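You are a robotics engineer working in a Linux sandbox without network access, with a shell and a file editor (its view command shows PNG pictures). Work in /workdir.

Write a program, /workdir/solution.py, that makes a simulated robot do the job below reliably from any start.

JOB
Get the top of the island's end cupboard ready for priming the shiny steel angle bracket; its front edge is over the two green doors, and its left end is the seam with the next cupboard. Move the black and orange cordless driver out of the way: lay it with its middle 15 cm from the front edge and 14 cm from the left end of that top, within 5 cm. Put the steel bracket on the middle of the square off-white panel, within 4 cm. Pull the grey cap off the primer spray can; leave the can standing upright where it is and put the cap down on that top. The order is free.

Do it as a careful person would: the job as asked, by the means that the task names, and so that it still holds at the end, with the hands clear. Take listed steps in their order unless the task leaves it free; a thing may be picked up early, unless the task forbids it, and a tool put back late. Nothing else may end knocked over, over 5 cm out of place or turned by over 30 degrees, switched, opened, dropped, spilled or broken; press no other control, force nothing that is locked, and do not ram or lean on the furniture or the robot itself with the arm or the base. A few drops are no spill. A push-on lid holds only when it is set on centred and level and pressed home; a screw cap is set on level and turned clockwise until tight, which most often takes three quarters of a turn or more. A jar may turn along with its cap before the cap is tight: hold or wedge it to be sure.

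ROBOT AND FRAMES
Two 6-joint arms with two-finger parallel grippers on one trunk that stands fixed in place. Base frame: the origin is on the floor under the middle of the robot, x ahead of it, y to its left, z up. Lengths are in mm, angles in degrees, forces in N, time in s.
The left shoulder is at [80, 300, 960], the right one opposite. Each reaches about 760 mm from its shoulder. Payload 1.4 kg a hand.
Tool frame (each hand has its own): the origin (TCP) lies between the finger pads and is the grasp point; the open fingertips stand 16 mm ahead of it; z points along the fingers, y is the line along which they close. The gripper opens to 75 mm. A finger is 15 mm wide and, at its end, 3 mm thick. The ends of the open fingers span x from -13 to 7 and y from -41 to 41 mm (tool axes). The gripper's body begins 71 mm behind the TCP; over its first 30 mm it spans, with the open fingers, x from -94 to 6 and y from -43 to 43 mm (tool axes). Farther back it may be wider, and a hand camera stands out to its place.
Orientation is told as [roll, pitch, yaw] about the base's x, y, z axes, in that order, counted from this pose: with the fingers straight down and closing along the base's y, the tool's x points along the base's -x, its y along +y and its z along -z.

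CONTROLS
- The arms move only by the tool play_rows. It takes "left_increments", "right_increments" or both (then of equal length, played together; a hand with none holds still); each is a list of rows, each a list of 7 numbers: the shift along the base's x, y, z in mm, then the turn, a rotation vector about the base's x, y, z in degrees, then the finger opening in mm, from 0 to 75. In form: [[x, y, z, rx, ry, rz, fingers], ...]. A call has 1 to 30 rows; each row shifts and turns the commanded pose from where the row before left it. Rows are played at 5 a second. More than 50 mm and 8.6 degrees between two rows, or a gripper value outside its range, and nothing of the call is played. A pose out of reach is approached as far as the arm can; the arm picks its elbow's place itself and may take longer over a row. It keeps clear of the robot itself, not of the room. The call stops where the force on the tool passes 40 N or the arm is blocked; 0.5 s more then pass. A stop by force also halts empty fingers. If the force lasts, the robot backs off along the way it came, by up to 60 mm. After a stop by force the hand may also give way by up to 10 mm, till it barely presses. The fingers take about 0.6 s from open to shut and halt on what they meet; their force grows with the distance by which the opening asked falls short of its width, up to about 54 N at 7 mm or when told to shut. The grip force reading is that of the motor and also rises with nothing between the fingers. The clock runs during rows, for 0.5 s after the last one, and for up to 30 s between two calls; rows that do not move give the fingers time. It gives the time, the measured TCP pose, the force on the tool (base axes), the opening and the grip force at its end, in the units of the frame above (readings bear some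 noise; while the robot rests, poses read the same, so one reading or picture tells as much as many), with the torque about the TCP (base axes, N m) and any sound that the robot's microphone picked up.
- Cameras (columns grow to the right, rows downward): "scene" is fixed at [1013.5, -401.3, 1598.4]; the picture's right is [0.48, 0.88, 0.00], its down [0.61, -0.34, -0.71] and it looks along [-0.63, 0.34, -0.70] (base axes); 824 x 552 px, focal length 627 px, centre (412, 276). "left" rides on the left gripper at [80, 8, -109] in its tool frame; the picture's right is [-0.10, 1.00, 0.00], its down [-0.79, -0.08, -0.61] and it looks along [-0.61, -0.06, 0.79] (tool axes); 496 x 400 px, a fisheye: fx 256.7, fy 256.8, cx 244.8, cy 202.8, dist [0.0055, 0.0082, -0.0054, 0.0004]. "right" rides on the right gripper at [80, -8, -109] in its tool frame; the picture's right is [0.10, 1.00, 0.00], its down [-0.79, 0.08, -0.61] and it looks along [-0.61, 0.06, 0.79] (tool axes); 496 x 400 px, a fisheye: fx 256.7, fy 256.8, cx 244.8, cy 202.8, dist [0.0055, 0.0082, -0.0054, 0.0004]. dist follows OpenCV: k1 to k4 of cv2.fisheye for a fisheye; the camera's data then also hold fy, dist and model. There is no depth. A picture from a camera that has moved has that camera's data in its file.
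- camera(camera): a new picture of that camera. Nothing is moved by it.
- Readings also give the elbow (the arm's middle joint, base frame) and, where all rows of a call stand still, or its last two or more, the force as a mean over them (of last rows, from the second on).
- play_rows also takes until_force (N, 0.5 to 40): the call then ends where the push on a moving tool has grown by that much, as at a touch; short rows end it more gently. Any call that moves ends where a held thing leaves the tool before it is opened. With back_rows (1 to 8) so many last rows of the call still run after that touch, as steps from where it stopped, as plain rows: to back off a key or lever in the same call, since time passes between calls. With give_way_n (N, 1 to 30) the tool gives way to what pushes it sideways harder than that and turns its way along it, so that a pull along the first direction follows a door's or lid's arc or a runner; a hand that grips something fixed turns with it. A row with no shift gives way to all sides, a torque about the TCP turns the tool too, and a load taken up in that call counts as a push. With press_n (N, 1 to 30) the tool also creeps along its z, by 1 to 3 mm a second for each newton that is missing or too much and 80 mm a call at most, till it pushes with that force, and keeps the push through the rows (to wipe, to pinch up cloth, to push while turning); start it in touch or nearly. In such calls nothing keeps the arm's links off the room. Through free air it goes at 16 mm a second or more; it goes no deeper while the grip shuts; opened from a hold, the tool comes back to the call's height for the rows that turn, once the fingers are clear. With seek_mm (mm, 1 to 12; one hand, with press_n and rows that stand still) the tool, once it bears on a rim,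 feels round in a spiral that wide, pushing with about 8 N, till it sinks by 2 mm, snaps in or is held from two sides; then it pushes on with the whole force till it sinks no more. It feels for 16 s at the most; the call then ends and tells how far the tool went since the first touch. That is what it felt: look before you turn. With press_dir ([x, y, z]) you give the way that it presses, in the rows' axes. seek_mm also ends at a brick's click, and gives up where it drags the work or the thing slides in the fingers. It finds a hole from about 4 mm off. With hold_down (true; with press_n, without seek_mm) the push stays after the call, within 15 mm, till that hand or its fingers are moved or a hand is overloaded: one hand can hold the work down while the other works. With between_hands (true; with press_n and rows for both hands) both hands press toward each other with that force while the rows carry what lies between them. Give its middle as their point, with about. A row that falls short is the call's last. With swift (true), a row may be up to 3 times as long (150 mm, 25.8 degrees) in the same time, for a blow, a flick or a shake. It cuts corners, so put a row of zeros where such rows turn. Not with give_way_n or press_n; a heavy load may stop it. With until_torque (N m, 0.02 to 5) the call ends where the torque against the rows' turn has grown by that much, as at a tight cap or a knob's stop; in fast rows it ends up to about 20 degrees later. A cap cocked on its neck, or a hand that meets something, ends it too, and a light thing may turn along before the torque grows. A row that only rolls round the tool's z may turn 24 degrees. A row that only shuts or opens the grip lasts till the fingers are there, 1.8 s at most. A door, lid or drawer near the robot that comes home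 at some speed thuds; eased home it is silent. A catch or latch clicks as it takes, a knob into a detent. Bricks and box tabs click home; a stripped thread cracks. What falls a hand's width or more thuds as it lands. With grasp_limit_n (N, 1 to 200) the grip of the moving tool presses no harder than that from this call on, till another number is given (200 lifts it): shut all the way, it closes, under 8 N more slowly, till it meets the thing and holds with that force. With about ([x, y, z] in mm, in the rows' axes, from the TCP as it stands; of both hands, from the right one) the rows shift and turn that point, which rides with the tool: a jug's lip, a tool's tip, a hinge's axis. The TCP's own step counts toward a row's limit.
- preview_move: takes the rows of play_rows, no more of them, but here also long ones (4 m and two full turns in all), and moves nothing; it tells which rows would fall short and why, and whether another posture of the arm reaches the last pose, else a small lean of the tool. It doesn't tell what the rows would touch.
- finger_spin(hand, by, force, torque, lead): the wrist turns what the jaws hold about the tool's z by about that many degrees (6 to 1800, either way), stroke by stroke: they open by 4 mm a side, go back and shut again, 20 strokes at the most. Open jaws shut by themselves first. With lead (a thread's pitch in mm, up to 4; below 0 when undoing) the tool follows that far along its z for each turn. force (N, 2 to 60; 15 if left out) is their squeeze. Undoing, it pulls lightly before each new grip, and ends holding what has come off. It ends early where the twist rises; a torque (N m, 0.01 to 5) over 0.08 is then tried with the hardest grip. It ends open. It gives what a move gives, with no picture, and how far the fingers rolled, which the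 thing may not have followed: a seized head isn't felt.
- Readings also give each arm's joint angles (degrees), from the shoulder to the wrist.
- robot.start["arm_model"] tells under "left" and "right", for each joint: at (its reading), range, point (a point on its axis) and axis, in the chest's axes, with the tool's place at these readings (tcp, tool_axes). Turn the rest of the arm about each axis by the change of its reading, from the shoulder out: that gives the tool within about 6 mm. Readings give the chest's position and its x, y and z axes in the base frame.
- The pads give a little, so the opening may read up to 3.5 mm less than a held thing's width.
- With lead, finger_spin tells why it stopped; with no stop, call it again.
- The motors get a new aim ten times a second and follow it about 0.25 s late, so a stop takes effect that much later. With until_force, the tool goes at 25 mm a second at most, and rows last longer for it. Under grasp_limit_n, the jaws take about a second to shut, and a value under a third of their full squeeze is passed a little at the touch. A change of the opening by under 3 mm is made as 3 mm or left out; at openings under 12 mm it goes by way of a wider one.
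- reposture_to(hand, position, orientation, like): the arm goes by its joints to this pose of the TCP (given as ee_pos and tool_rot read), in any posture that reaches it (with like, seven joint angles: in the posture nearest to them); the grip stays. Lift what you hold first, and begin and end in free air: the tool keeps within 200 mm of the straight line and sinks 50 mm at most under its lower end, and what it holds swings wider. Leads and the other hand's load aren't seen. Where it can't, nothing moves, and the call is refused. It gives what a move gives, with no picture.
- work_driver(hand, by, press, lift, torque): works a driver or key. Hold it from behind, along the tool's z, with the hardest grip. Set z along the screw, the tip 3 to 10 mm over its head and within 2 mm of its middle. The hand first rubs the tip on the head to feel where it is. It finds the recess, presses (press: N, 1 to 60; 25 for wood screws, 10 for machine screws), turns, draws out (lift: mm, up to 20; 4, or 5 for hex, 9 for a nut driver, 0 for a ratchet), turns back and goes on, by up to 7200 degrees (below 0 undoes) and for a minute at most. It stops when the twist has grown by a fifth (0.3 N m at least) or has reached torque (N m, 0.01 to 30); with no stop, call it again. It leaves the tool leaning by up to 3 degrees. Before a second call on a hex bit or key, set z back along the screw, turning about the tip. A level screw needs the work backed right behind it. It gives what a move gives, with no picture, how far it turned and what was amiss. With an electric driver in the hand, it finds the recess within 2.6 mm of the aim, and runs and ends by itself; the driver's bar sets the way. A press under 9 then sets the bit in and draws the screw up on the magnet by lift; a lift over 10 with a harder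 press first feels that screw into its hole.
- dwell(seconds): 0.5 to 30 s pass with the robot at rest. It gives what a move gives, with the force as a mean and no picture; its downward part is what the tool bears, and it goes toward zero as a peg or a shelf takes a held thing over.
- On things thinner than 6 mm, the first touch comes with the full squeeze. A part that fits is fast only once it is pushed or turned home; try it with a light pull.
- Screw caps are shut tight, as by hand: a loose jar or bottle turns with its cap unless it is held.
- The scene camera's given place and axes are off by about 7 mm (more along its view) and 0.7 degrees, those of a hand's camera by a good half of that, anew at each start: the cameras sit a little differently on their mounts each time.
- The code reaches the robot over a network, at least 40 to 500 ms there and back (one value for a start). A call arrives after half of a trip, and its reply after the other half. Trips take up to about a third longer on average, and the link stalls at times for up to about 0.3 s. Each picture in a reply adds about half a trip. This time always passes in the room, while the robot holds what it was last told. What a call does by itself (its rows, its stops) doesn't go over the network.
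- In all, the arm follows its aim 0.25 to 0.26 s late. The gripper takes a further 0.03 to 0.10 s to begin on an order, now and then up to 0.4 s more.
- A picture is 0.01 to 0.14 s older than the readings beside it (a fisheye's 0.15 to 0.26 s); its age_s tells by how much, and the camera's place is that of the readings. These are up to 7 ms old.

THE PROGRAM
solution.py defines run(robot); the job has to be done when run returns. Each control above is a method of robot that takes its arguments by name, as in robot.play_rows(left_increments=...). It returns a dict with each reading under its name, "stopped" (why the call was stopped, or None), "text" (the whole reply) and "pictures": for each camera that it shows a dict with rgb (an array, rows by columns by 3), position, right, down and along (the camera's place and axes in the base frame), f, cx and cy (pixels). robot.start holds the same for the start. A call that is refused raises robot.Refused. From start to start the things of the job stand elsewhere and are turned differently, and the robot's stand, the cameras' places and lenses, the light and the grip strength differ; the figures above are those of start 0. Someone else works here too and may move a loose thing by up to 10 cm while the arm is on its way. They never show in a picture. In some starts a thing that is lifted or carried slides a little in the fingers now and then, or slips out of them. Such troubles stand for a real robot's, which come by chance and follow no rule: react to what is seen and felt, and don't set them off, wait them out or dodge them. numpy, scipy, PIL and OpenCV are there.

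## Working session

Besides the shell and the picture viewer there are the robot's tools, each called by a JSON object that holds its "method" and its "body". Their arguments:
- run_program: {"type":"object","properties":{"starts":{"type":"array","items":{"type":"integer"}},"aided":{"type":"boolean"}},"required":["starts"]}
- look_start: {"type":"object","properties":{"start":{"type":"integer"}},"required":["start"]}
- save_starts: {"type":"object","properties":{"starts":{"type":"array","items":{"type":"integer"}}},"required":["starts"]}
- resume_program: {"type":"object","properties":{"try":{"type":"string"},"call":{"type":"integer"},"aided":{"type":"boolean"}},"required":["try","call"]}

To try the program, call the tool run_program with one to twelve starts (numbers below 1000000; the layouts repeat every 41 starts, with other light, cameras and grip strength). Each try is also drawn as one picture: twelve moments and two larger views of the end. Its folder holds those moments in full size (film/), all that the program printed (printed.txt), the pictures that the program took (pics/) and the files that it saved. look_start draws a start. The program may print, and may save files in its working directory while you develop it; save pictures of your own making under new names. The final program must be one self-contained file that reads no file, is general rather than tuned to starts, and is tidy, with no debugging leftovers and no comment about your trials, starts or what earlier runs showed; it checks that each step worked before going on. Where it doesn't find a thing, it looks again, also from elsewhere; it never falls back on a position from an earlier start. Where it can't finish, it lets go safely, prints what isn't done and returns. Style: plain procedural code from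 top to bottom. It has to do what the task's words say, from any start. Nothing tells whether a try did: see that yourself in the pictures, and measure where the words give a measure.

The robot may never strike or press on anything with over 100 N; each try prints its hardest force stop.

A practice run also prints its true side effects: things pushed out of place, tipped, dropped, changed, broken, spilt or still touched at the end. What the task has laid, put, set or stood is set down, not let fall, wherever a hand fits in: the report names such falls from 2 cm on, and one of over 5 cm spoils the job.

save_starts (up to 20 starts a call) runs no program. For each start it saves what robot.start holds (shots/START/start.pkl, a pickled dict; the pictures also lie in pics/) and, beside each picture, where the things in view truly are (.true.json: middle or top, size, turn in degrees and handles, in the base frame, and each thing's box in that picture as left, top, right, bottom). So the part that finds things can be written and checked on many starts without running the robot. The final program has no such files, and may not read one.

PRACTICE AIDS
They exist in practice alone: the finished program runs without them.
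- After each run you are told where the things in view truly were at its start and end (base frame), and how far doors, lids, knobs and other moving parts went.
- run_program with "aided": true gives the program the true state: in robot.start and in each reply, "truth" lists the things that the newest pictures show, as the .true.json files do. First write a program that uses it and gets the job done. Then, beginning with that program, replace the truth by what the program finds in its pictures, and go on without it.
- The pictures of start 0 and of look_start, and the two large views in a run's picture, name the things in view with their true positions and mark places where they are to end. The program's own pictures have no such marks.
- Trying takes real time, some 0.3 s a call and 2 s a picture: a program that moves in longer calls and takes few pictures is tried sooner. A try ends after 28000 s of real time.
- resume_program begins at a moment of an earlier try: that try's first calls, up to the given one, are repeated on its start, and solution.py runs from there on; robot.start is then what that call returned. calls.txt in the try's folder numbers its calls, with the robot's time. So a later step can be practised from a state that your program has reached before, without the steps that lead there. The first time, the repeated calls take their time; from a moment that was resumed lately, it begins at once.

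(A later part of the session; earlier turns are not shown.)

```bash
cd /workdir && ls && wc -l src/* && cat dev/build.sh && cat src/a_head.py src/b_shapes.py
```

```text
dev
pics
runs
shots
solution.py
src
start0
   24 src/a_head.py
  144 src/b_shapes.py
  314 src/c_see.py
   97 src/d_arm.py
   92 src/e_look.py
  123 src/f_move.py
  151 src/g_handle.py
  161 src/h_job.py
 1106 total
#!/bin/bash
cd /workdir; cat src/[a-z]_*.py > dev/sol.py; cat dev/sol.py dev/tail.py > dev/soldbg.py
if [ "$1" = dbg ]; then cp dev/soldbg.py solution.py; fi
if [ "$1" = final ]; then cp dev/sol.py solution.py; fi
"""Readies the top of the island's end cupboard for priming a steel bracket.

The driver is laid aside, the cap is pulled off the spray can and put down, and the
bracket is set on the panel. Things are found by fitting their shapes to the edges in
the pictures: roughly with the scene camera, then finely with the hand that takes them.

Lengths are in mm, angles in degrees, forces in N.
A place of a thing is [x, y, z of its foot, yaw].
A pose of a hand is [x, y, z, yaw, roll, dip]: roll is the slope of the line along which
the fingers close, and dip turns them about that line, from level (0) to down (90).
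"""
import itertools

import cv2
import numpy as np
from scipy.spatial import ConvexHull, cKDTree
from scipy.spatial.distance import cdist
from scipy.spatial.transform import Rotation

HANDS = ("left", "right")
UP = np.array([0.0, 0.0, 1.0])
TOP_Z, TOP_DEPTH, TOP_LENGTH = 870.0, 300.0, 836.0
PANEL_THICK, CAP_FOOT, CAP_HEIGHT, CAN_RADIUS = 18.0, 147.0, 51.0, 33.0


# ---------------------------------------------------------------- shapes

# Each paint: how its lightness and warmth stand out at its edge, how much a contrast of any
# kind counts there, and the ranges of its lightness and warmth beside those of the wood.
AROUND, DARK, ORANGE, GREY, LABEL, PALE, RIM, STEEL, FINGER, COVER = range(10)
PAINTS = np.array([[0, 0, 0, -9, 9, -9, 9],
                   [-2, 0, 0, -9, -0.35, -9, 0.2],
                   [-0.3, 2, 0, -9, 9, 0.15, 9],
                   [0, -3, 0.4, -0.75, 0.45, -0.35, -0.1],
                   [0, 0, 1, -9, 9, -9, 9],
                   [1, -6, 0.3, 0.03, 0.6, -0.35, -0.06],
                   [0, -4, 0.4, -9, 9, -9, 9],
                   [0, -3, 0.7, -0.85, 0.45, -0.35, -0.05],
                   [-3, 0, 0, -9, 9, -9, 9],
                   [0, 0, 0, -9, 9, -9, 9]], np.float32)


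def solid(paint, points):
    """A convex solid: its paint, its corners and the planes of its faces."""
    points = np.array(points, float)
    return paint, points, np.unique(ConvexHull(points).equations.round(4), axis=0)


def box(paint, xs, ys, zs, bevel=0):
    """A box between the given bounds, with its edges bevelled by so much."""
    corners = np.array(list(itertools.product(xs, ys, zs)), float)
    inward = bevel * np.sign(corners.mean(0) - corners)
    return solid(paint, np.unique(np.vstack([corners + inward * (1 - keep) for keep in np.eye(3)]), axis=0))


def round_solid(paint, profile, lying_at=None):
    """A solid of (height, radius) rings: upright, or lying along x at the given y and z."""
    angles = np.linspace(0, 2 * np.pi, 24, endpoint=False)
    points = np.array([(r * np.cos(a), r * np.sin(a), h) for h, r in profile for a in angles])
    return solid(paint, points if lying_at is None else points[:, ::-1] + (0, *lying_at))


def cap_solid(foot):
    return round_solid(GREY, [(foot, 33), (foot + 47, 33), (foot + CAP_HEIGHT, 30)])


def finger_solids(width):
    """The fingers and the plate behind them, in the tool frame."""
    solids = [box(COVER, (-94, 7), (-64, 64), (-110, -55))]
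    rings = [(15, -4, 2.5), (-10, -21, 6.5), (-55, -49, 24.5)]
    for side, pair in itertools.product((1, -1), (rings[:2], rings[1:])):
        solids.append(solid(FINGER, [(x, side * (width / 2 + y), z) for z, back, thick in pair
                                     for x, y in ((6, 0), (6, thick), (back, 0), (back, 2))]))
    return solids


HEAD = (-56.5, 30)
CAN_BODY = [round_solid(LABEL, [(0, 33), (129, 33)]), round_solid(ORANGE, [(129, 33), (145, 33)])]
SHAPES = {
    "driver": [round_solid(DARK, [(-71, 24), (-61, 29), (30, 30), (50, 26), (72, 24)], HEAD),
               round_solid(DARK, [(72, 21), (101, 21), (113, 15.5), (120, 7)], HEAD),
               round_solid(ORANGE, [(-45, 31), (-36, 31)], HEAD),
               round_solid(ORANGE, [(23, 31), (32, 31)], HEAD),
               box(DARK, (-22.5, 18), (-38, 76), (12, 48.5), 7), box(DARK, (21, 34), (-23, 3), (25, 38)),
               box(ORANGE, (-6, 2.5), (-11, 57), (47, 50.5)),
               box(DARK, (-34, 58), (69, 88), (4, 68), 3), box(ORANGE, (-36, 62.5), (88, 96), (5, 69)),
               box(DARK, (-43, 67), (96, 146), (0, 73), 5)],
    "bracket": [box(STEEL, (-57, 57), (-25, 25), (0, 3)), box(STEEL, (-60, -57), (-25, 25), (0, 50)),
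                box(STEEL, (57, 60), (-25, 25), (0, 50))],
    "panel": [box(RIM, (-100, 100), (-100, 100), (0, 17.5)),
              box(PALE, (-100, 100), (-100, 100), (17.5, PANEL_THICK))],
    "can": CAN_BODY + [cap_solid(145 + 2)],
    "open can": CAN_BODY + [round_solid(LABEL, [(145, 32), (156, 27), (164, 16)])],
    "cap": [cap_solid(0)],
    "trunk": [box(DARK, (-78, 162), (-432, 432), (794, 859)), box(DARK, (-59, -31), (-22, 22), (859, 1250))],
}
# The turn after which a thing looks the same again.
SYMMETRY = {"driver": 360, "bracket": 180, "panel": 90, "can": 0, "open can": 0, "cap": 0,
            "trunk": 360}


# The room that things take up, as blocks: x from, x to, y from, y to, z from, z to, and a
# radius by which the block is widened sideways. The top's second block covers what may lie behind it.
BLOCKS = {
    "driver": [(-72, 72, -87, -26, 0, 61, 0), (72, 120, -78, -35, 8, 52, 0), (120, 170, -60, -53, 26, 34, 0),
               (-42, -24, -100, -86, 22, 38, 0), (-23, 18, -26, 70, 11, 51, 0), (-44, 71, 69, 147, 0, 75, 0)],
    "bracket": [(-60, -54, -25, 25, 0, 50, 0), (54, 60, -25, 25, 0, 50, 0), (-54, 54, -25, 25, 0, 6, 0)],
    "panel": [(-100, 100, -100, 100, 0, PANEL_THICK, 0)],
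    "can": [(0, 0, 0, 0, 0, CAP_FOOT + CAP_HEIGHT, CAN_RADIUS)],
    "open can": [(0, 0, 0, 0, 0, 179, CAN_RADIUS)],
    "cap": [(0, 0, 0, 0, 0, CAP_HEIGHT, CAN_RADIUS)],
    "top": [(-10, 2000, -TOP_LENGTH, 2000, -TOP_Z, 0, 0), (TOP_DEPTH + 40, 2000, -2000, 2000, 0, 65, 0)],
    "trunk": [(-78, 162, -432, 432, 0, 859, 0), (60, 60, 300, 300, 0, 1000, 45),
              (60, 60, -300, -300, 0, 1000, 45)],
}


def spin(yaw):
    """The matrices of turns about the vertical."""
    c, s = np.cos(np.radians(yaw)), np.sin(np.radians(yaw))
    o = np.zeros_like(c)
    return np.stack([c, -s, o, s, c, o, o, o, o + 1], -1).reshape(np.shape(yaw) + (3, 3))


def to_base(place, points):
    return np.asarray(points, float) @ spin(place[3]).T + place[:3]


def to_local(place, points):
    return (np.asarray(points, float) - place[:3]) @ spin(place[3])


def turn_matrix(vector):
    return Rotation.from_rotvec(vector, degrees=True).as_matrix()


def wrap(angle, period=360):
    return (angle + period / 2) % period - period / 2



def grid(*ranges):
    return np.array(list(itertools.product(*ranges)), float)


def distance_from(name, place, points):
    """How far the points lie outside a thing's blocks."""
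    local = to_local(place, points).T.astype(np.float32)
    nearest = np.inf
    for *bounds, radius in BLOCKS[name]:
        x, y, z = (np.maximum(bounds[2 * i] - local[i], local[i] - bounds[2 * i + 1]) for i in range(3))
        nearest = np.minimum(nearest, corner_distance(corner_distance(x, y) - radius, z))
    return nearest.T


def corner_distance(a, b):
    return np.sqrt(np.maximum(a, 0) ** 2 + np.maximum(b, 0) ** 2) + np.minimum(np.maximum(a, b), 0)


def thing_balls(name):
    """Balls (x, y, z, radius in the thing's own frame) that together stand for a thing."""
    balls = []
    for *bounds, widening in BLOCKS[name]:
        spans = np.reshape(bounds, (3, 2)) + 0.85 * widening * np.array([[-1, 1], [-1, 1], [0, 0]])
        radius = min(15, np.ptp(spans, axis=1).min() / 2)
        balls.append(grid(*[np.linspace(low + radius, high - radius, int((high - low - 2 * radius) / 35 + 1.9))
                            for low, high in spans], [radius]))
    return np.vstack(balls)
```

```bash
cd /workdir && cat src/c_see.py src/d_arm.py
```

```text
# ---------------------------------------------------------------- seeing

def make_view(picture):
    """A picture made ready for fitting: its lens, pixel rays, lightness and warmth."""
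    rgb = np.log(picture["rgb"].astype(np.float32) + 16)
    view = {"at": np.array(picture["position"], float), "dist": picture.get("dist"),
            "axes": np.array([picture[k] for k in ("right", "down", "along")], float),
            "focal": np.array([picture["f"], picture.get("fy", picture["f"])], float),
            "centre": np.array([picture["cx"], picture["cy"]], float),
            "tones": np.dstack([rgb.mean(2), rgb[..., 0] - rgb[..., 2]]),
            "free": np.full(rgb.shape[:2], 1e5, np.float32)}
    flat = (np.dstack(np.indices(rgb.shape[:2])[::-1]) - view["centre"]) / view["focal"]
    if view["dist"] is None:
        rays = np.dstack([flat, np.ones(flat.shape[:2])])
    else:
        angles = np.linspace(0, 1.5, 200)
        radius = np.linalg.norm(flat, axis=2) + 1e-9
        angle = np.interp(radius, fisheye_radius(view, angles), angles)
        rays = np.dstack([flat * (np.sin(angle) / radius)[..., None], np.cos(angle)])
        view["free"][radius > 1.03] = 0
    view["rays"] = (rays / np.linalg.norm(rays, axis=2, keepdims=True)).astype(np.float32)
    view["free"][[0, -1]] = view["free"][:, [0, -1]] = 0
    return view


def fisheye_radius(view, angle):
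    k1, k2, k3, k4 = (float(k) for k in view["dist"])
    square = angle * angle
    return angle * (1 + square * (k1 + square * (k2 + square * (k3 + square * k4))))


def to_pixels(view, seen):
    """The pixels of points that are given in the camera's own axes."""
    if view["dist"] is None:
        scale = 1 / np.maximum(seen[..., 2], 1)
    else:
        off_axis = np.hypot(seen[..., 0], seen[..., 1]) + 1e-6
        scale = fisheye_radius(view, np.minimum(np.arctan2(off_axis, seen[..., 2]), 1.8)) / off_axis
    return seen[..., :2] * scale[..., None] * view["focal"].astype(seen.dtype) \
        + view["centre"].astype(seen.dtype)


def in_camera(view, points):
    return (points - view["at"]) @ view["axes"].T


def project(view, points):
    return to_pixels(view, in_camera(view, points))


def sample(image, pixels):
    """The image's values at a table of pixels, zero outside of it."""
    return cv2.remap(image, pixels.astype(np.float32), None, cv2.INTER_LINEAR)


def in_sight(view, points):
    """Which of the points lie in the picture and are not hidden."""
    pixels = project(view, points).reshape(-1, points.shape[-2], 2)
    return sample(view["free"], pixels).reshape(points.shape[:-1]) > np.linalg.norm(points - view["at"], axis=-1)


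def render(view, solids, place):
    """For each pixel the number of the solid that it shows (-1: none) and its distance."""
    height, width = view["free"].shape
    which = np.full((height, width), -1)
    depth = np.full((height, width), 1e5, np.float32)
    eye = to_local(place, view["at"])
    for number, (_, points, planes) in enumerate(solids):
        pixels = project(view, to_base(place, points))
        margin = 2 + 0.15 * np.ptp(pixels, axis=0).max()
        low = np.clip(pixels.min(0) - margin, 0, (width, height)).astype(int)
        high = np.clip(pixels.max(0) + margin, 0, (width, height)).astype(int)
        window = np.s_[low[1]:high[1], low[0]:high[0]]
        rays = view["rays"][window]
        enter = np.zeros(rays.shape[:2], np.float32)
        leave = enter + 1e5
        for plane in planes:
            slope = rays @ (view["axes"] @ spin(place[3]) @ plane[:3]).astype(np.float32) + 1e-9
            reach = np.float32(-plane[:3] @ eye - plane[3]) / slope
            enter = np.where(slope < 0, np.maximum(enter, reach), enter)
            leave = np.where(slope > 0, np.minimum(leave, reach), leave)
        hit = (enter < leave) & (enter < depth[window])
        which[window][hit] = number
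        depth[window][hit] = enter[hit]
    return which, depth


def hide(view, solids, place, grow):
    """Marks what lies behind the solids, and so many pixels around them, as hidden."""
    depth = render(view, solids, place)[1]
    view["free"] = np.minimum(view["free"], cv2.erode(depth, np.ones((2 * grow + 1,) * 2, np.uint8)))


def hide_balls(view, centres, radii):
    distances = np.linalg.norm(centres - view["at"], axis=1)
    pixels = project(view, centres)
    depth = np.full_like(view["free"], 1e5)
    for i in np.argsort(-distances):
        if np.abs(pixels[i]).max() < 3000 and distances[i] > radii[i]:
            size = int(view["focal"][0] * (radii[i] + 8) / distances[i])
            cv2.circle(depth, tuple(int(v) for v in pixels[i]), size, float(distances[i] - radii[i]), -1)
    view["free"] = np.minimum(view["free"], depth)


def spread_over(rows, count):
    return rows[np.linspace(0, len(rows) - 1, min(count, len(rows))).astype(int)]


def outline(view, solids, place, count):
    """Points on the edges that the solids would show: where each lies on the thing, its
    outward direction in the picture, and the contrast that is to be expected across it.
    Then points inside of the edges, and the ranges of their tones."""
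    which, depth = render(view, solids, place)
    paints = np.array([paint for paint, _, _ in solids] + [AROUND])
    shown = paints[which]
    found = []
    for step in ((0, 1), (1, 0)):
        first = np.s_[:which.shape[0] - step[0], :which.shape[1] - step[1]]
        second = np.s_[step[0]:, step[1]:]
        a, b = shown[first], shown[second]
        edge = (a != b) | ((a == STEEL) & (which[first] != which[second]))
        edge &= (a != COVER) & (b != COVER) & (a * b != ORANGE * LABEL)
        one = np.argwhere(edge)
        other = one + step
        swap = (depth[tuple(other.T)] < depth[tuple(one.T)])[:, None]
        found.append(np.hstack([np.where(swap, other, one), np.where(swap, one, other)]))
    found = spread_over(np.vstack(found), count)
    inner, outer = tuple(found[:, :2].T), tuple(found[:, 2:].T)
    offsets = np.indices((7, 7)).reshape(2, -1).T - 3
    patch = np.clip(found[:, None, :2] + offsets, 0, np.array(which.shape) - 1)
    beyond = which[patch[..., 0], patch[..., 1]] != which[inner][:, None]
    beyond &= shown[patch[..., 0], patch[..., 1]] == shown[outer][:, None]
    normals = (beyond @ offsets + 0.01 * (found[:, 2:] - found[:, :2]))[:, ::-1]
    normals /= np.linalg.norm(normals, axis=1, keepdims=True) + 1e-9
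    rays = (view["rays"][inner] + view["rays"][outer]) / 2 @ view["axes"]
    points = to_local(place, view["at"] + rays * depth[inner][:, None])
    own, behind = PAINTS[shown[inner]], PAINTS[shown[outer]]
    expected = np.c_[own[:, :2] - behind[:, :2], np.maximum(own[:, 2], behind[:, 2])]
    inside = tuple(spread_over(np.argwhere(np.isin(shown, (DARK, ORANGE, GREY, PALE, STEEL, FINGER))), count // 3).T)
    patches = to_local(place, view["at"] + view["rays"][inside] @ view["axes"] * depth[inside][:, None])
    return points, normals, expected, patches, PAINTS[shown[inside], 3:]


def paint_match(view, seen, ranges):
    """The share of the visible points (in the camera's axes) whose tones lie in their ranges."""
    pixels = to_pixels(view, seen)
    tones, visible = sample(view["tones"], pixels), sample(view["free"], pixels) > np.linalg.norm(seen, axis=2)
    fitting = ((tones > ranges[:, None, 0::2]) & (tones < ranges[:, None, 1::2])).all(2)
    return (fitting & visible).sum(0) / (visible.sum(0) + 0.01)


def edge_strength(change, expected):
    """How well a change of lightness and warmth across an edge suits the expected contrast."""
    signed = change[..., 0] * expected[..., 0] + change[..., 1] * expected[..., 1]
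    plain = np.hypot(2.5 * change[..., 0], 4 * change[..., 1])
    return np.maximum(signed + expected[..., 2] * plain, 0)


def pixel_size(view, solids, place):
    """The millimetres that one pixel spans at a thing."""
    middle = np.mean([points.mean(0) for _, points, _ in solids], axis=0)
    return np.linalg.norm(to_base(place, middle) - view["at"]) / view["focal"][0]


def search(view, name, centre, shifts, yaws):
    """The likeliest few places of a thing among the given shifts from a centre and yaws."""
    blur = 3 / pixel_size(view, SHAPES[name], np.r_[centre, 0])
    image = np.dstack([cv2.GaussianBlur(view["tones"], (0, 0), blur), view["free"]])
    moved = (shifts @ view["axes"].T).astype(np.float32)
    scores = np.zeros((len(yaws), len(shifts)))
    for row, yaw in enumerate(yaws):
        place = np.r_[centre, yaw]
        points, normals, expected, patches, ranges = outline(view, SHAPES[name], place, 90)
        if len(points) < 20 or len(patches) == 0:
            continue
        seen, inside = (in_camera(view, to_base(place, p)).astype(np.float32)[:, None] + moved
                        for p in (points, patches))
        pixels, across = to_pixels(view, seen), (1.7 * blur * normals[:, None]).astype(np.float32)
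        inner, outer = sample(image, pixels - across), sample(image, pixels + across)
        visible = np.minimum(inner[..., 2], outer[..., 2]) > seen[..., 2]
        strength = np.tanh(edge_strength(inner - outer, expected[:, None]))
        scores[row] = (strength * visible).sum(0) / (0.7 * visible.sum(0) + 0.3 * len(points))
        scores[row] *= 0.3 + 0.7 * paint_match(view, inside, ranges)
    places = []
    while len(places) < 3 and scores.max() > 0:
        row, column = np.unravel_index(scores.argmax(), scores.shape)
        places.append(np.r_[centre + shifts[column], yaws[row]])
        alike = np.abs(wrap(np.array(yaws) - yaws[row], SYMMETRY[name] or 360)) < 25
        scores[np.ix_(alike, np.linalg.norm(shifts - shifts[column], axis=1) < 15)] = 0
    return places


def tilted(view, state):
    """The view with its camera turned about the hand by the state's last two numbers."""
    turn, pivot = turn_matrix([state[4], state[5], 0]), view.get("pivot", view["at"])
    return dict(view, at=pivot + turn @ (view["at"] - pivot), axes=view["axes"] @ turn.T)


def refine(view, solids, state, prior, slack):
    """Slides a shape onto the picture's edges. The state is its place and the tilt of the
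    camera; slack says how far each number may stray from the prior.
    Returns the state and how much of the shape the picture bears out (0 to 1)."""
    state, image = np.array(state, float), cv2.GaussianBlur(view["tones"], (0, 0), 0.7)
    pixel = pixel_size(view, solids, state)
    for reach in (*np.geomspace(np.clip(7 / pixel, 3, 9), 1.2, 4), 1.0):
        camera = tilted(view, state)
        points, normals, expected, patches, ranges = outline(camera, solids, state[:4], 400)
        if len(points) < 20 or len(patches) == 0:
            return state, 0.0
        pixels = project(camera, to_base(state, points))
        distances = np.linalg.norm(to_base(state, points) - camera["at"], axis=1)
        visible = in_sight(camera, to_base(state, points))
        steps = np.arange(-int(3 * reach), int(3 * reach) + 0.1, 0.5)
        line = pixels[:, None] + steps[:, None] * normals[:, None]
        across, along = normals[:, None], normals[:, None, ::-1] * (1, -1)
        change = sum(sample(image, line - across + k * along) - sample(image, line + across + k * along)
                     for k in (-1.5, 0, 1.5)) / 3
        strength = edge_strength(change, expected[:, None])
        strength *= visible[:, None] & (sample(view["free"], line) > distances[:, None])
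        pull = (strength / (strength.max(1, keepdims=True) + 0.15)) ** 2
        slopes = np.array([((project(tilted(view, state + d), to_base(state + d, points)) - pixels)
                            * normals).sum(1) * 10 for d in np.eye(6) / 10]).T
        step = np.zeros(6)
        for _ in range(8):
            weights = pull * np.exp(-0.5 * ((steps - (slopes @ step)[:, None]) / reach) ** 2)
            total = weights.sum(1)
            trusted = slopes.T * total / (total + 0.5) * 100 / len(points) / reach ** 2
            step = np.linalg.solve(trusted @ slopes + np.diag(slack ** -2.0),
                                   trusted @ (weights @ steps / (total + 1e-9))
                                   + (prior - state) / slack ** 2)
        state += step
    on_edge = np.abs(steps - (slopes @ step)[:, None]) <= 1
    borne = np.tanh(2.5 * (strength * on_edge).max(1))
    painted = paint_match(view, in_camera(tilted(view, state), to_base(state, patches))[:, None], ranges)
    return state, borne.sum() / (0.8 * visible.sum() + 0.2 * len(points)) * (0.3 + 0.7 * painted[0])


def best_fit(fits):
    return max(fits, key=lambda fit: fit[1], default=(None, 0.0))


def locate(view, name, centre, shifts, yaws, tilt=(0, 0)):
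    """The state of the best fit of a thing around a centre, and its score.
    A hand is not quite where it is read to be, so its view may also rise and tilt."""
    slack = np.array([300, 300, 10, 300, 2.5, 2.5] if "pivot" in view else [300, 300, 0.01, 300, 0.01, 0.01])
    if not SYMMETRY[name]:
        slack[3] = 0.01
    places = search(tilted(view, np.r_[centre, 0, tilt]), name, centre, shifts, yaws)
    return best_fit(refine(view, SHAPES[name], np.r_[place, tilt], np.r_[place, tilt], slack) for place in places)


def measure_against_wood(view, top):
    """Makes the view's tones count from those of the top's bare wood."""
    points = to_base(top, grid(range(20, 290, 10), range(-810, 0, 10), [0]))
    tones = sample(view["tones"], project(view, points)[None])[0, in_sight(view, points)]
    tones = tones if len(tones) > 50 else view["tones"].reshape(-1, 2)[::50]
    tones = tones[tones[:, 0] > np.percentile(tones[:, 0], 90) - 0.7]
    warmth = np.percentile(tones[:, 1], 70, method="nearest")
    view["tones"] = view["tones"] - np.median(tones[np.abs(tones[:, 1] - warmth) < 0.06], axis=0)


def find_top(view):
    """The place of the top's front left corner (x along its depth) and the fit's score."""
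    xs, ys = np.arange(100.0, 900, 2), np.arange(-800.0, 800, 2)
    flat = np.dstack([*np.meshgrid(xs, ys, indexing="ij"), np.full((len(xs), len(ys)), TOP_Z)])
    deep, long = int(TOP_DEPTH / 2), int(TOP_LENGTH / 2)
    rows, columns = np.arange(20, len(xs) - deep - 20), np.arange(long + 20, len(ys) - 20)
    neutral, bright = np.percentile(view["tones"][..., 1], 15), np.percentile(view["tones"][..., 0], 90)
    fits = []
    for yaw in np.arange(-10, 10.1, 1.0):
        points = flat @ spin(yaw).T
        visible = cv2.erode(in_sight(view, points).astype(np.float32), np.ones((5, 5), np.uint8))
        tones = sample(view["tones"], project(view, points))
        wood = np.clip((tones[..., 1] - neutral) / 0.07 - 1, 0, 1) * np.clip((tones[..., 0] - bright) / 0.4 + 2.2, 0, 1)
        wood = cv2.blur(wood * visible, (long, deep))
        lines = []
        for axis, size in ((0, (long // 4, 1)), (1, (1, deep - 10))):
            change = (np.roll(tones, 1, axis) - np.roll(tones, -1, axis)) * visible[..., None]
            change = np.tanh(edge_strength(cv2.blur(change, size), np.array([0, 0, 2.0])))
            lines.append(cv2.dilate(change.astype(np.float32), np.ones((3, 3), np.uint8)))
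        lengthwise, crosswise = cv2.blur(lines[0], (long * 3 // 4, 1)), lines[1]
        terms = [(lengthwise, x, -long // 2, w) for x, w in ((0, 2), (deep - 4, 1), (deep, 1))]
        terms += [(crosswise, deep // 2, y, 0.8) for y in (9, 0, -9, 9 - long, -long)]
        terms += [(wood, deep // 2, -long // 2, 4)]
        score = sum(w * image[np.ix_(rows + x, columns + y)] for image, x, y, w in terms) / 12
        row, column = np.unravel_index(score.argmax(), score.shape)
        fits.append((np.r_[points[rows[row] - 3, columns[column]], yaw], score[row, column]))
    return best_fit(fits)


def find_hand_mount(view, pose):
    """How far a hand's camera sits off its given place (tool axes), from how it sees the open fingers."""
    own = seen_from_tool(view, pose)
    slack = np.array([3, 4, 3, 0.01, 0.01, 0.01])
    state, score = best_fit(refine(own, finger_solids(75), np.r_[shift, 0, 0, 0, 0], np.zeros(6), slack)
                            for shift in grid((-3, 3), (-3, 3)))
    return -state[:3], score


def seen_from_tool(view, pose):
    return dict(view, at=(view["at"] - pose[:3]) @ axes_of(pose), axes=view["axes"] @ axes_of(pose))


def find_scene_mount(view):
    """The scene camera's true place and axes, from how it sees the robot's own trunk."""
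    view = dict(view, tones=view["tones"] - np.float32([np.percentile(view["tones"][..., 0], 70), 0.2]))
    slack, steps = np.array([12, 12, 7, 0.7, 0.7, 0.7]), range(-48, 49, 4)
    state, score = best_fit(refine(view, SHAPES["trunk"], np.r_[place, 0, 0], np.zeros(6), slack)
                            for place in search(view, "trunk", np.zeros(3), grid(steps, steps, [0]), [-1.5, 0, 1.5]))
    if state is None:
        return {}, score
    camera = tilted(view, state)
    return {"at": to_local(state, camera["at"]), "axes": camera["axes"] @ spin(state[3])}, score


# ---------------------------------------------------------------- the arms

DOWN = np.diag([-1.0, 1.0, -1.0])
SIDE = {"left": 1, "right": -1}
UPPER_ARM, FOREARM, WRIST_LINK = 264.0, 252.2, 73.9
UPPER_ARM_BALLS = 4
JOINT_RANGES = np.array([(-140, 140), (-88, 118), (14, 175), (-88, 88), (-88, 88), (-118, 118)])
JOINT_STIFFNESS = np.array([80, 80, 80, 40, 10, 10])  # N m per radian


def axes_of(poses):
    """The tool's axes, as columns, for any number of poses."""
    angles = np.reshape(poses, (-1, 6))[:, 3:] - (0, 0, 90)
    turns = Rotation.from_euler("ZXY", angles, degrees=True).as_matrix()
    return (turns @ DOWN).reshape(np.shape(poses)[:-1] + (3, 3))


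def pose_of(job, hand):
    """The hand's pose at the last reading."""
    turn = Rotation.from_euler("xyz", job["now"][hand + "_tool_rot"], degrees=True)
    return pose_from(job["now"][hand + "_ee_pos"], turn.as_matrix() @ DOWN)


def posture(hand, poses):
    """For each pose the six joints' points and axes, and the degrees left to the nearest limit."""
    axes = axes_of(poses)
    across, ahead = axes[..., 0], axes[..., 2]
    wrist = poses[..., :3] - 43.7 * across - 166.5 * ahead
    foot = np.array([60, 300 * SIDE[hand], 960.0])
    swing = np.arctan2(wrist[..., 1] - foot[1], wrist[..., 0] - foot[0])
    outward = np.stack([np.cos(swing), np.sin(swing), 0 * swing], -1)
    hinge = np.cross(UP, outward)
    side = np.arcsin(np.clip(np.vecdot(ahead, hinge), -0.9999, 0.9999))
    link = (ahead - np.sin(side)[..., None] * hinge) / np.cos(side)[..., None]
    slope = np.arctan2(np.vecdot(link, outward), link[..., 2]) % (2 * np.pi)
    shoulder, knuckle = foot + 20 * outward, wrist - WRIST_LINK * link
    far, high = np.vecdot(knuckle - shoulder, outward), knuckle[..., 2] - foot[2]
    cosine = (far ** 2 + high ** 2 - UPPER_ARM ** 2 - FOREARM ** 2) / (2 * UPPER_ARM * FOREARM)
    bend = np.arccos(np.clip(cosine, -1, 1))
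    lean = np.arctan2(far, high) - np.arctan2(FOREARM * np.sin(bend), UPPER_ARM + FOREARM * np.cos(bend))
    elbow = shoulder + UPPER_ARM * (np.sin(lean)[..., None] * outward + np.cos(lean)[..., None] * UP)
    unrolled = np.cross(hinge, link)
    roll = np.arctan2(np.vecdot(np.cross(unrolled, across), ahead), np.vecdot(unrolled, across))
    fold = bend + np.radians(13.76)
    angles = np.degrees(np.stack([swing, lean, fold, slope - lean - fold, side, roll], -1))
    spare = np.minimum(angles - JOINT_RANGES[:, 0], JOINT_RANGES[:, 1] - angles)
    spare[..., 2] = np.minimum(spare[..., 2], (0.98 - cosine) * 100)
    points = np.stack([foot + 0 * wrist, shoulder, elbow, knuckle, wrist, wrist], -2)
    return points, np.stack([UP + 0 * hinge, hinge, hinge, hinge, -unrolled, ahead], -2), spare.min(-1)


def pose_from(position, axes):
    return np.r_[position, Rotation.from_matrix(axes @ DOWN).as_euler("ZXY", degrees=True) + (0, 0, 90)]


def pushing(hand, pose, lift, at):
    """The pose to ask for so that the soft joints, held at the given pose, lift a point with so many N."""
    points, axes, _ = posture(hand, pose)
    angles = np.degrees(np.cross(axes, at - points) @ UP * lift / 1000 / JOINT_STIFFNESS)
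    position, tool = pose[:3], axes_of(pose)
    for point, axis, angle in zip(points[::-1], axes[::-1], angles[::-1]):
        turn = turn_matrix(axis * angle)
        position, tool = point + turn @ (position - point), turn @ tool
    return pose_from(position, tool)


def backed(poses, distance):
    """The poses drawn back along their fingers."""
    return np.concatenate([poses[..., :3] - distance * axes_of(poses)[..., 2], poses[..., 3:]], -1)


def raised(poses, height):
    return poses + (0, 0, height, 0, 0, 0)


def hand_balls(width):
    """Balls (x, y, z, radius in the tool frame) that together stand for a hand."""
    finger = [(1, 2, 11, 6), (1, 3, -4, 6), (-11, 3, -4, 6), (0, 5, -21, 8), (-21, 3, -21, 7),
              (-2, 10, -39, 10), (-32, 5, -39, 9), (-3, 15, -57, 12), (-28, 12, -57, 12),
              (-54, 9, -61, 12), (-82, 9, -68, 13)]
    balls = [(x, side * (width / 2 + y), z, r) for x, y, z, r in finger for side in (1, -1)]
    balls += [(x, y, -82, 17) for x in (-10, -44, -78) for y in (-28, 0, 28)]
    balls += [(-44, 0, z, 33) for z in (-115, -145, -175)] + [(-78, 0, -108, 20)]
    balls += [(x, 0, -120, 11) for x in (0, 20, 40, 60)] + [(84, 0, -116, 21)]
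    return np.array(balls, float)


def arm_balls(hand, poses, balls):
    """The centres and radii of the hand's balls, followed by those of the arm's links."""
    points, axes, _ = posture(hand, poses)
    centres = [poses[..., None, :3] + balls[:, :3] @ np.swapaxes(axes_of(poses), -1, -2)]
    centres += [points[..., 4:5, :] + 62 * axes[..., 4:5, :], points[..., 3:5, :].mean(-2, keepdims=True)]
    centres += [points[..., i, None, :] + share * (points[..., i - 1, None, :] - points[..., i, None, :])
                for i, shares in ((3, (0, 0.2, 0.4, 0.6, 0.8, 1)), (2, (0.25, 0.5, 0.75, 1))) for share in shares]
    return np.concatenate(centres, -2), np.r_[balls[:, 3], 46, 48, 48, 48, 54, 62, 70, 75, [46] * UPPER_ARM_BALLS]
```

```bash
cd /workdir && cat src/e_look.py src/f_move.py
```

```text
# ---------------------------------------------------------------- looking about

FOUND = 0.62
NEARBY = grid(range(-18, 19, 3), range(-18, 19, 3), [0])


def balls_of(job, hand):
    """The balls of a hand as it is now, with those of what it holds."""
    return np.vstack([hand_balls(job["now"][hand + "_width"]), job["load"][hand]])


def hide_arms(job, view, hands):
    for hand in hands:
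        hide_balls(view, *arm_balls(hand, pose_of(job, hand), balls_of(job, hand)))


def take_view(job, camera):
    """A new picture from the camera's true place, with the robot's own parts marked as hidden."""
    view = make_view(job["robot"].camera(camera=camera)["pictures"][camera])
    if camera == "scene":
        view.update(job["mounts"]["scene"])
    else:
        pose = pose_of(job, camera)
        view.update(at=view["at"] + axes_of(pose) @ job["mounts"][camera], pivot=pose[:3])
        own = seen_from_tool(view, pose)
        hide(own, finger_solids(job["now"][camera + "_width"]), np.zeros(4), 5)
        view["free"] = own["free"]
    hide_arms(job, view, [hand for hand in HANDS if hand != camera])
    if "top" in job["things"]:
        measure_against_wood(view, job["things"]["top"])
    return view


def free_spots(job, name, spots):
    """Those of the spots on the top where the thing could stand, raised where the panel lies."""
    for other, place in job["things"].items():
        if other in SYMMETRY and name not in (other, "panel") and other != "panel":
            spots = spots[distance_from(other, place, spots + 25 * UP) > 18]
    if name != "panel" and "panel" in job["things"]:
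        spots = spots + PANEL_THICK * UP * (distance_from("panel", job["things"]["panel"], spots + UP) < 0)[:, None]
    return spots


def find(job, view, name):
    """Looks for a thing at its last place, then all over the top. Returns its place or None."""
    last, fits = job["things"].get(name), []
    if last is not None:
        state, score = locate(view, name, last[:3], NEARBY, [last[3]])
        if score > FOUND and np.linalg.norm(state[:2] - last[:2]) < 6:
            return np.r_[state[:2], last[2], state[3]]
        fits.append((state, score))
    for along in np.arange(0.125, 1, 0.25) * TOP_LENGTH:
        centre = to_base(job["things"]["top"], (TOP_DEPTH / 2, -along, 0))
        spots = free_spots(job, name, centre + grid(range(-156, 157, 6), range(-108, 109, 6), [0]))
        state, score = locate(view, name, centre, spots - centre, np.arange(0, SYMMETRY[name] or 1, 10))
        if score > 0.6 * FOUND:
            fits += [(state, score), locate(view, name, state[:3], NEARBY, [state[3]], state[4:])]
    state, score = best_fit(fits)
    if score < FOUND:
        return None
    return np.r_[state[:2], TOP_Z + PANEL_THICK * (state[2] > TOP_Z + PANEL_THICK / 2), state[3]]


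def survey(job, camera, names):
    """Brings the places of the named things up to date with one picture. Returns those not seen."""
    view, missing = take_view(job, camera), []
    for name in ("can", "open can", "driver", "cap", "panel", "bracket"):
        if name in names:
            place = find(job, view, name)
            if place is None:
                missing.append(name)
            else:
                job["things"][name] = place
        if name in job["things"] and name not in missing + ["panel", "bracket"]:
            hide(view, SHAPES[name], job["things"][name], 2)
    return missing


def check_unmoved(job):
    """Makes sure that whatever the scene camera can see still stands where it was found."""
    view = take_view(job, "scene")
    for name in ("can", "open can", "driver", "cap", "bracket", "panel"):
        if name in job["things"]:
            place = job["things"][name]
            edge = to_base(place, outline(view, SHAPES[name], place, 100)[0])
            if len(edge) and in_sight(view, edge).mean() > 0.7:
                state, score = locate(view, name, place[:3], NEARBY, [place[3]])
                if score < 0.7 * FOUND or (score > FOUND and np.linalg.norm(state[:2] - place[:2]) > 15):
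                    raise RuntimeError(f"the {name} is no longer where it was")
            hide(view, SHAPES[name], place, 2)


# ---------------------------------------------------------------- moving

WANTED_GAP, FINGER_BALLS = 32.0, 14
TURN_WORTH = np.array([1, 1, 1, 3, 3, 3])  # mm of a hand's travel that each number of a pose stands for


def gaps(job, hand, poses, balls, taking=None):
    """For each pose: the room left to the joints' limits, the other arm and each thing.
    The fingers may come close to the thing that they are taking."""
    centres, radii = arm_balls(hand, poses, balls)
    other = HANDS[hand == "left"]
    found = [5 * posture(hand, poses)[2],
             gap_between(centres, radii, *arm_balls(other, pose_of(job, other), balls_of(job, other)))]
    for name, place in job["things"].items():
        some = np.s_[FINGER_BALLS * (name == taking):-UPPER_ARM_BALLS]
        found.append((distance_from(name, place, centres[..., some, :]) - radii[some]).min(-1))
    return np.stack(found, -1)


def gap_between(centres, radii, other_centres, other_radii):
    """The least gap between each of several sets of balls and one other set, if it is small."""
    found = np.full(centres.shape[:-1], 2 * WANTED_GAP)
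    close = cKDTree(other_centres).query(centres, distance_upper_bound=150)[0] < 150
    if close.any():
        found[close] = (cdist(centres[close], other_centres) - other_radii).min(1) \
            - np.broadcast_to(radii, close.shape)[close]
    return found.min(-1)


def crowding(found):
    """A cost that grows as the gaps fall short of the wanted one, and steeply near a touch."""
    return (np.maximum(WANTED_GAP - found, 0) ** 2 / 10 + np.maximum(6 - found, 0) * 60).sum(-1)


def between(corners, count):
    """So many poses on each leg from one corner to the next, the first corner left out."""
    shares = np.linspace(0, 1, count + 1)[1:, None]
    poses = corners[..., :-1, None, :] + shares * np.diff(corners, axis=-2)[..., None, :]
    return poses.reshape(corners.shape[:-2] + (-1, 6))


def plan_route(job, hand, goal):
    """The corners of a short way to the goal that keeps clear of everything.
    What the hand holds is kept low and well over the top."""
    start, balls = pose_of(job, hand), balls_of(job, hand)
    best = np.linspace(start, goal, 4)
    crowded = crowding(gaps(job, hand, np.linspace(start, goal, 40), balls))
    if crowded.max() <= max(crowded[0], crowded[-1]) + 1:
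        return best
    spread = np.array([70, 70, 70, 25, 8, 15]) * np.array([[0], [1], [1], [0]])
    random = np.random.default_rng(0)
    for _ in range(16):
        routes = best + random.normal(size=(60, 4, 6)) * spread * (random.random((60, 4, 6)) < 0.5)
        routes[0] = best
        poses = between(routes, 8)
        crowded = crowding(gaps(job, hand, poses, balls))
        if len(job["load"][hand]):
            over = to_local(job["things"]["top"], poses[..., :3])
            crowded += 0.1 * over[..., 2] + 3 * np.maximum(np.abs(over[..., 0] - TOP_DEPTH / 2) - 105, 0)
        length = np.linalg.norm(np.diff(routes, axis=1) * TURN_WORTH, axis=2).sum(1)
        best = routes[np.argmin(crowded.mean(1) + 0.3 * crowded.max(1) + 0.05 * length)]
        spread = spread * 0.87
    least = gaps(job, hand, np.vstack([start, between(best, 25)]), balls)
    if (least.min(0) < np.minimum(4, least[[0, -1]].min(0) - 4)).any():
        raise RuntimeError(f"no clear way for the {hand} hand")
    return best


def rows_along(poses, opening):
    """The rows from each pose to the next, and two that let the hand come to rest."""
    turns = Rotation.from_matrix(axes_of(poses))
    steps = np.c_[np.diff(poses[:, :3], axis=0), (turns[1:] * turns[:-1].inv()).as_rotvec(degrees=True)]
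    return [[*map(float, step), float(opening)] for step in np.vstack([steps, np.zeros((2, 6))])]


def play(job, paths):
    """Shifts and turns the hands as their paths (poses, by hand) do."""
    rows = {hand + "_increments": rows_along(path, job["opening"][hand]) for hand, path in paths.items()}
    for first in range(0, max(map(len, rows.values())), 30):
        job["now"] = job["robot"].play_rows(**{key: some[first:first + 30] for key, some in rows.items()})
        if job["now"]["stopped"]:
            raise RuntimeError(f"a move was stopped: {job['now']['stopped']}")


def glide(job, hand, corners, pace=20):
    """Plays straight legs between the corners, at so many mm a row."""
    path = [corners[0]]
    for corner in corners[1:]:
        rows = int(np.linalg.norm((corner - path[-1]) * TURN_WORTH) / pace) + 1
        path += list(np.linspace(path[-1], corner, rows + 1)[1:])
    play(job, {hand: np.array(path)})


def settle(job, hand, goal, within):
    """Takes out what the soft joints have left the hand short of its goal."""
    for _ in range(4):
        miss = np.linalg.norm((goal - pose_of(job, hand)) * TURN_WORTH)
        if miss < within:
            return
        if miss > 45:
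            break
        glide(job, hand, [pose_of(job, hand), goal], 8)
    if np.linalg.norm((goal - pose_of(job, hand)) * TURN_WORTH) > 12 + within:
        raise RuntimeError(f"the {hand} hand is held back")


def go_straight(job, hand, goal, within=6, pace=12):
    glide(job, hand, [pose_of(job, hand), goal], pace)
    settle(job, hand, goal, within)


def travel(job, hand, goal, within=12, pace=20):
    glide(job, hand, plan_route(job, hand, goal), pace)
    settle(job, hand, goal, within)


def set_fingers(job, hand, opening):
    """Opens or shuts the fingers and returns the width at which they halt."""
    job["opening"][hand] = opening
    play(job, {hand: np.tile(pose_of(job, hand), (2, 1))})
    return job["now"][hand + "_width"]
```

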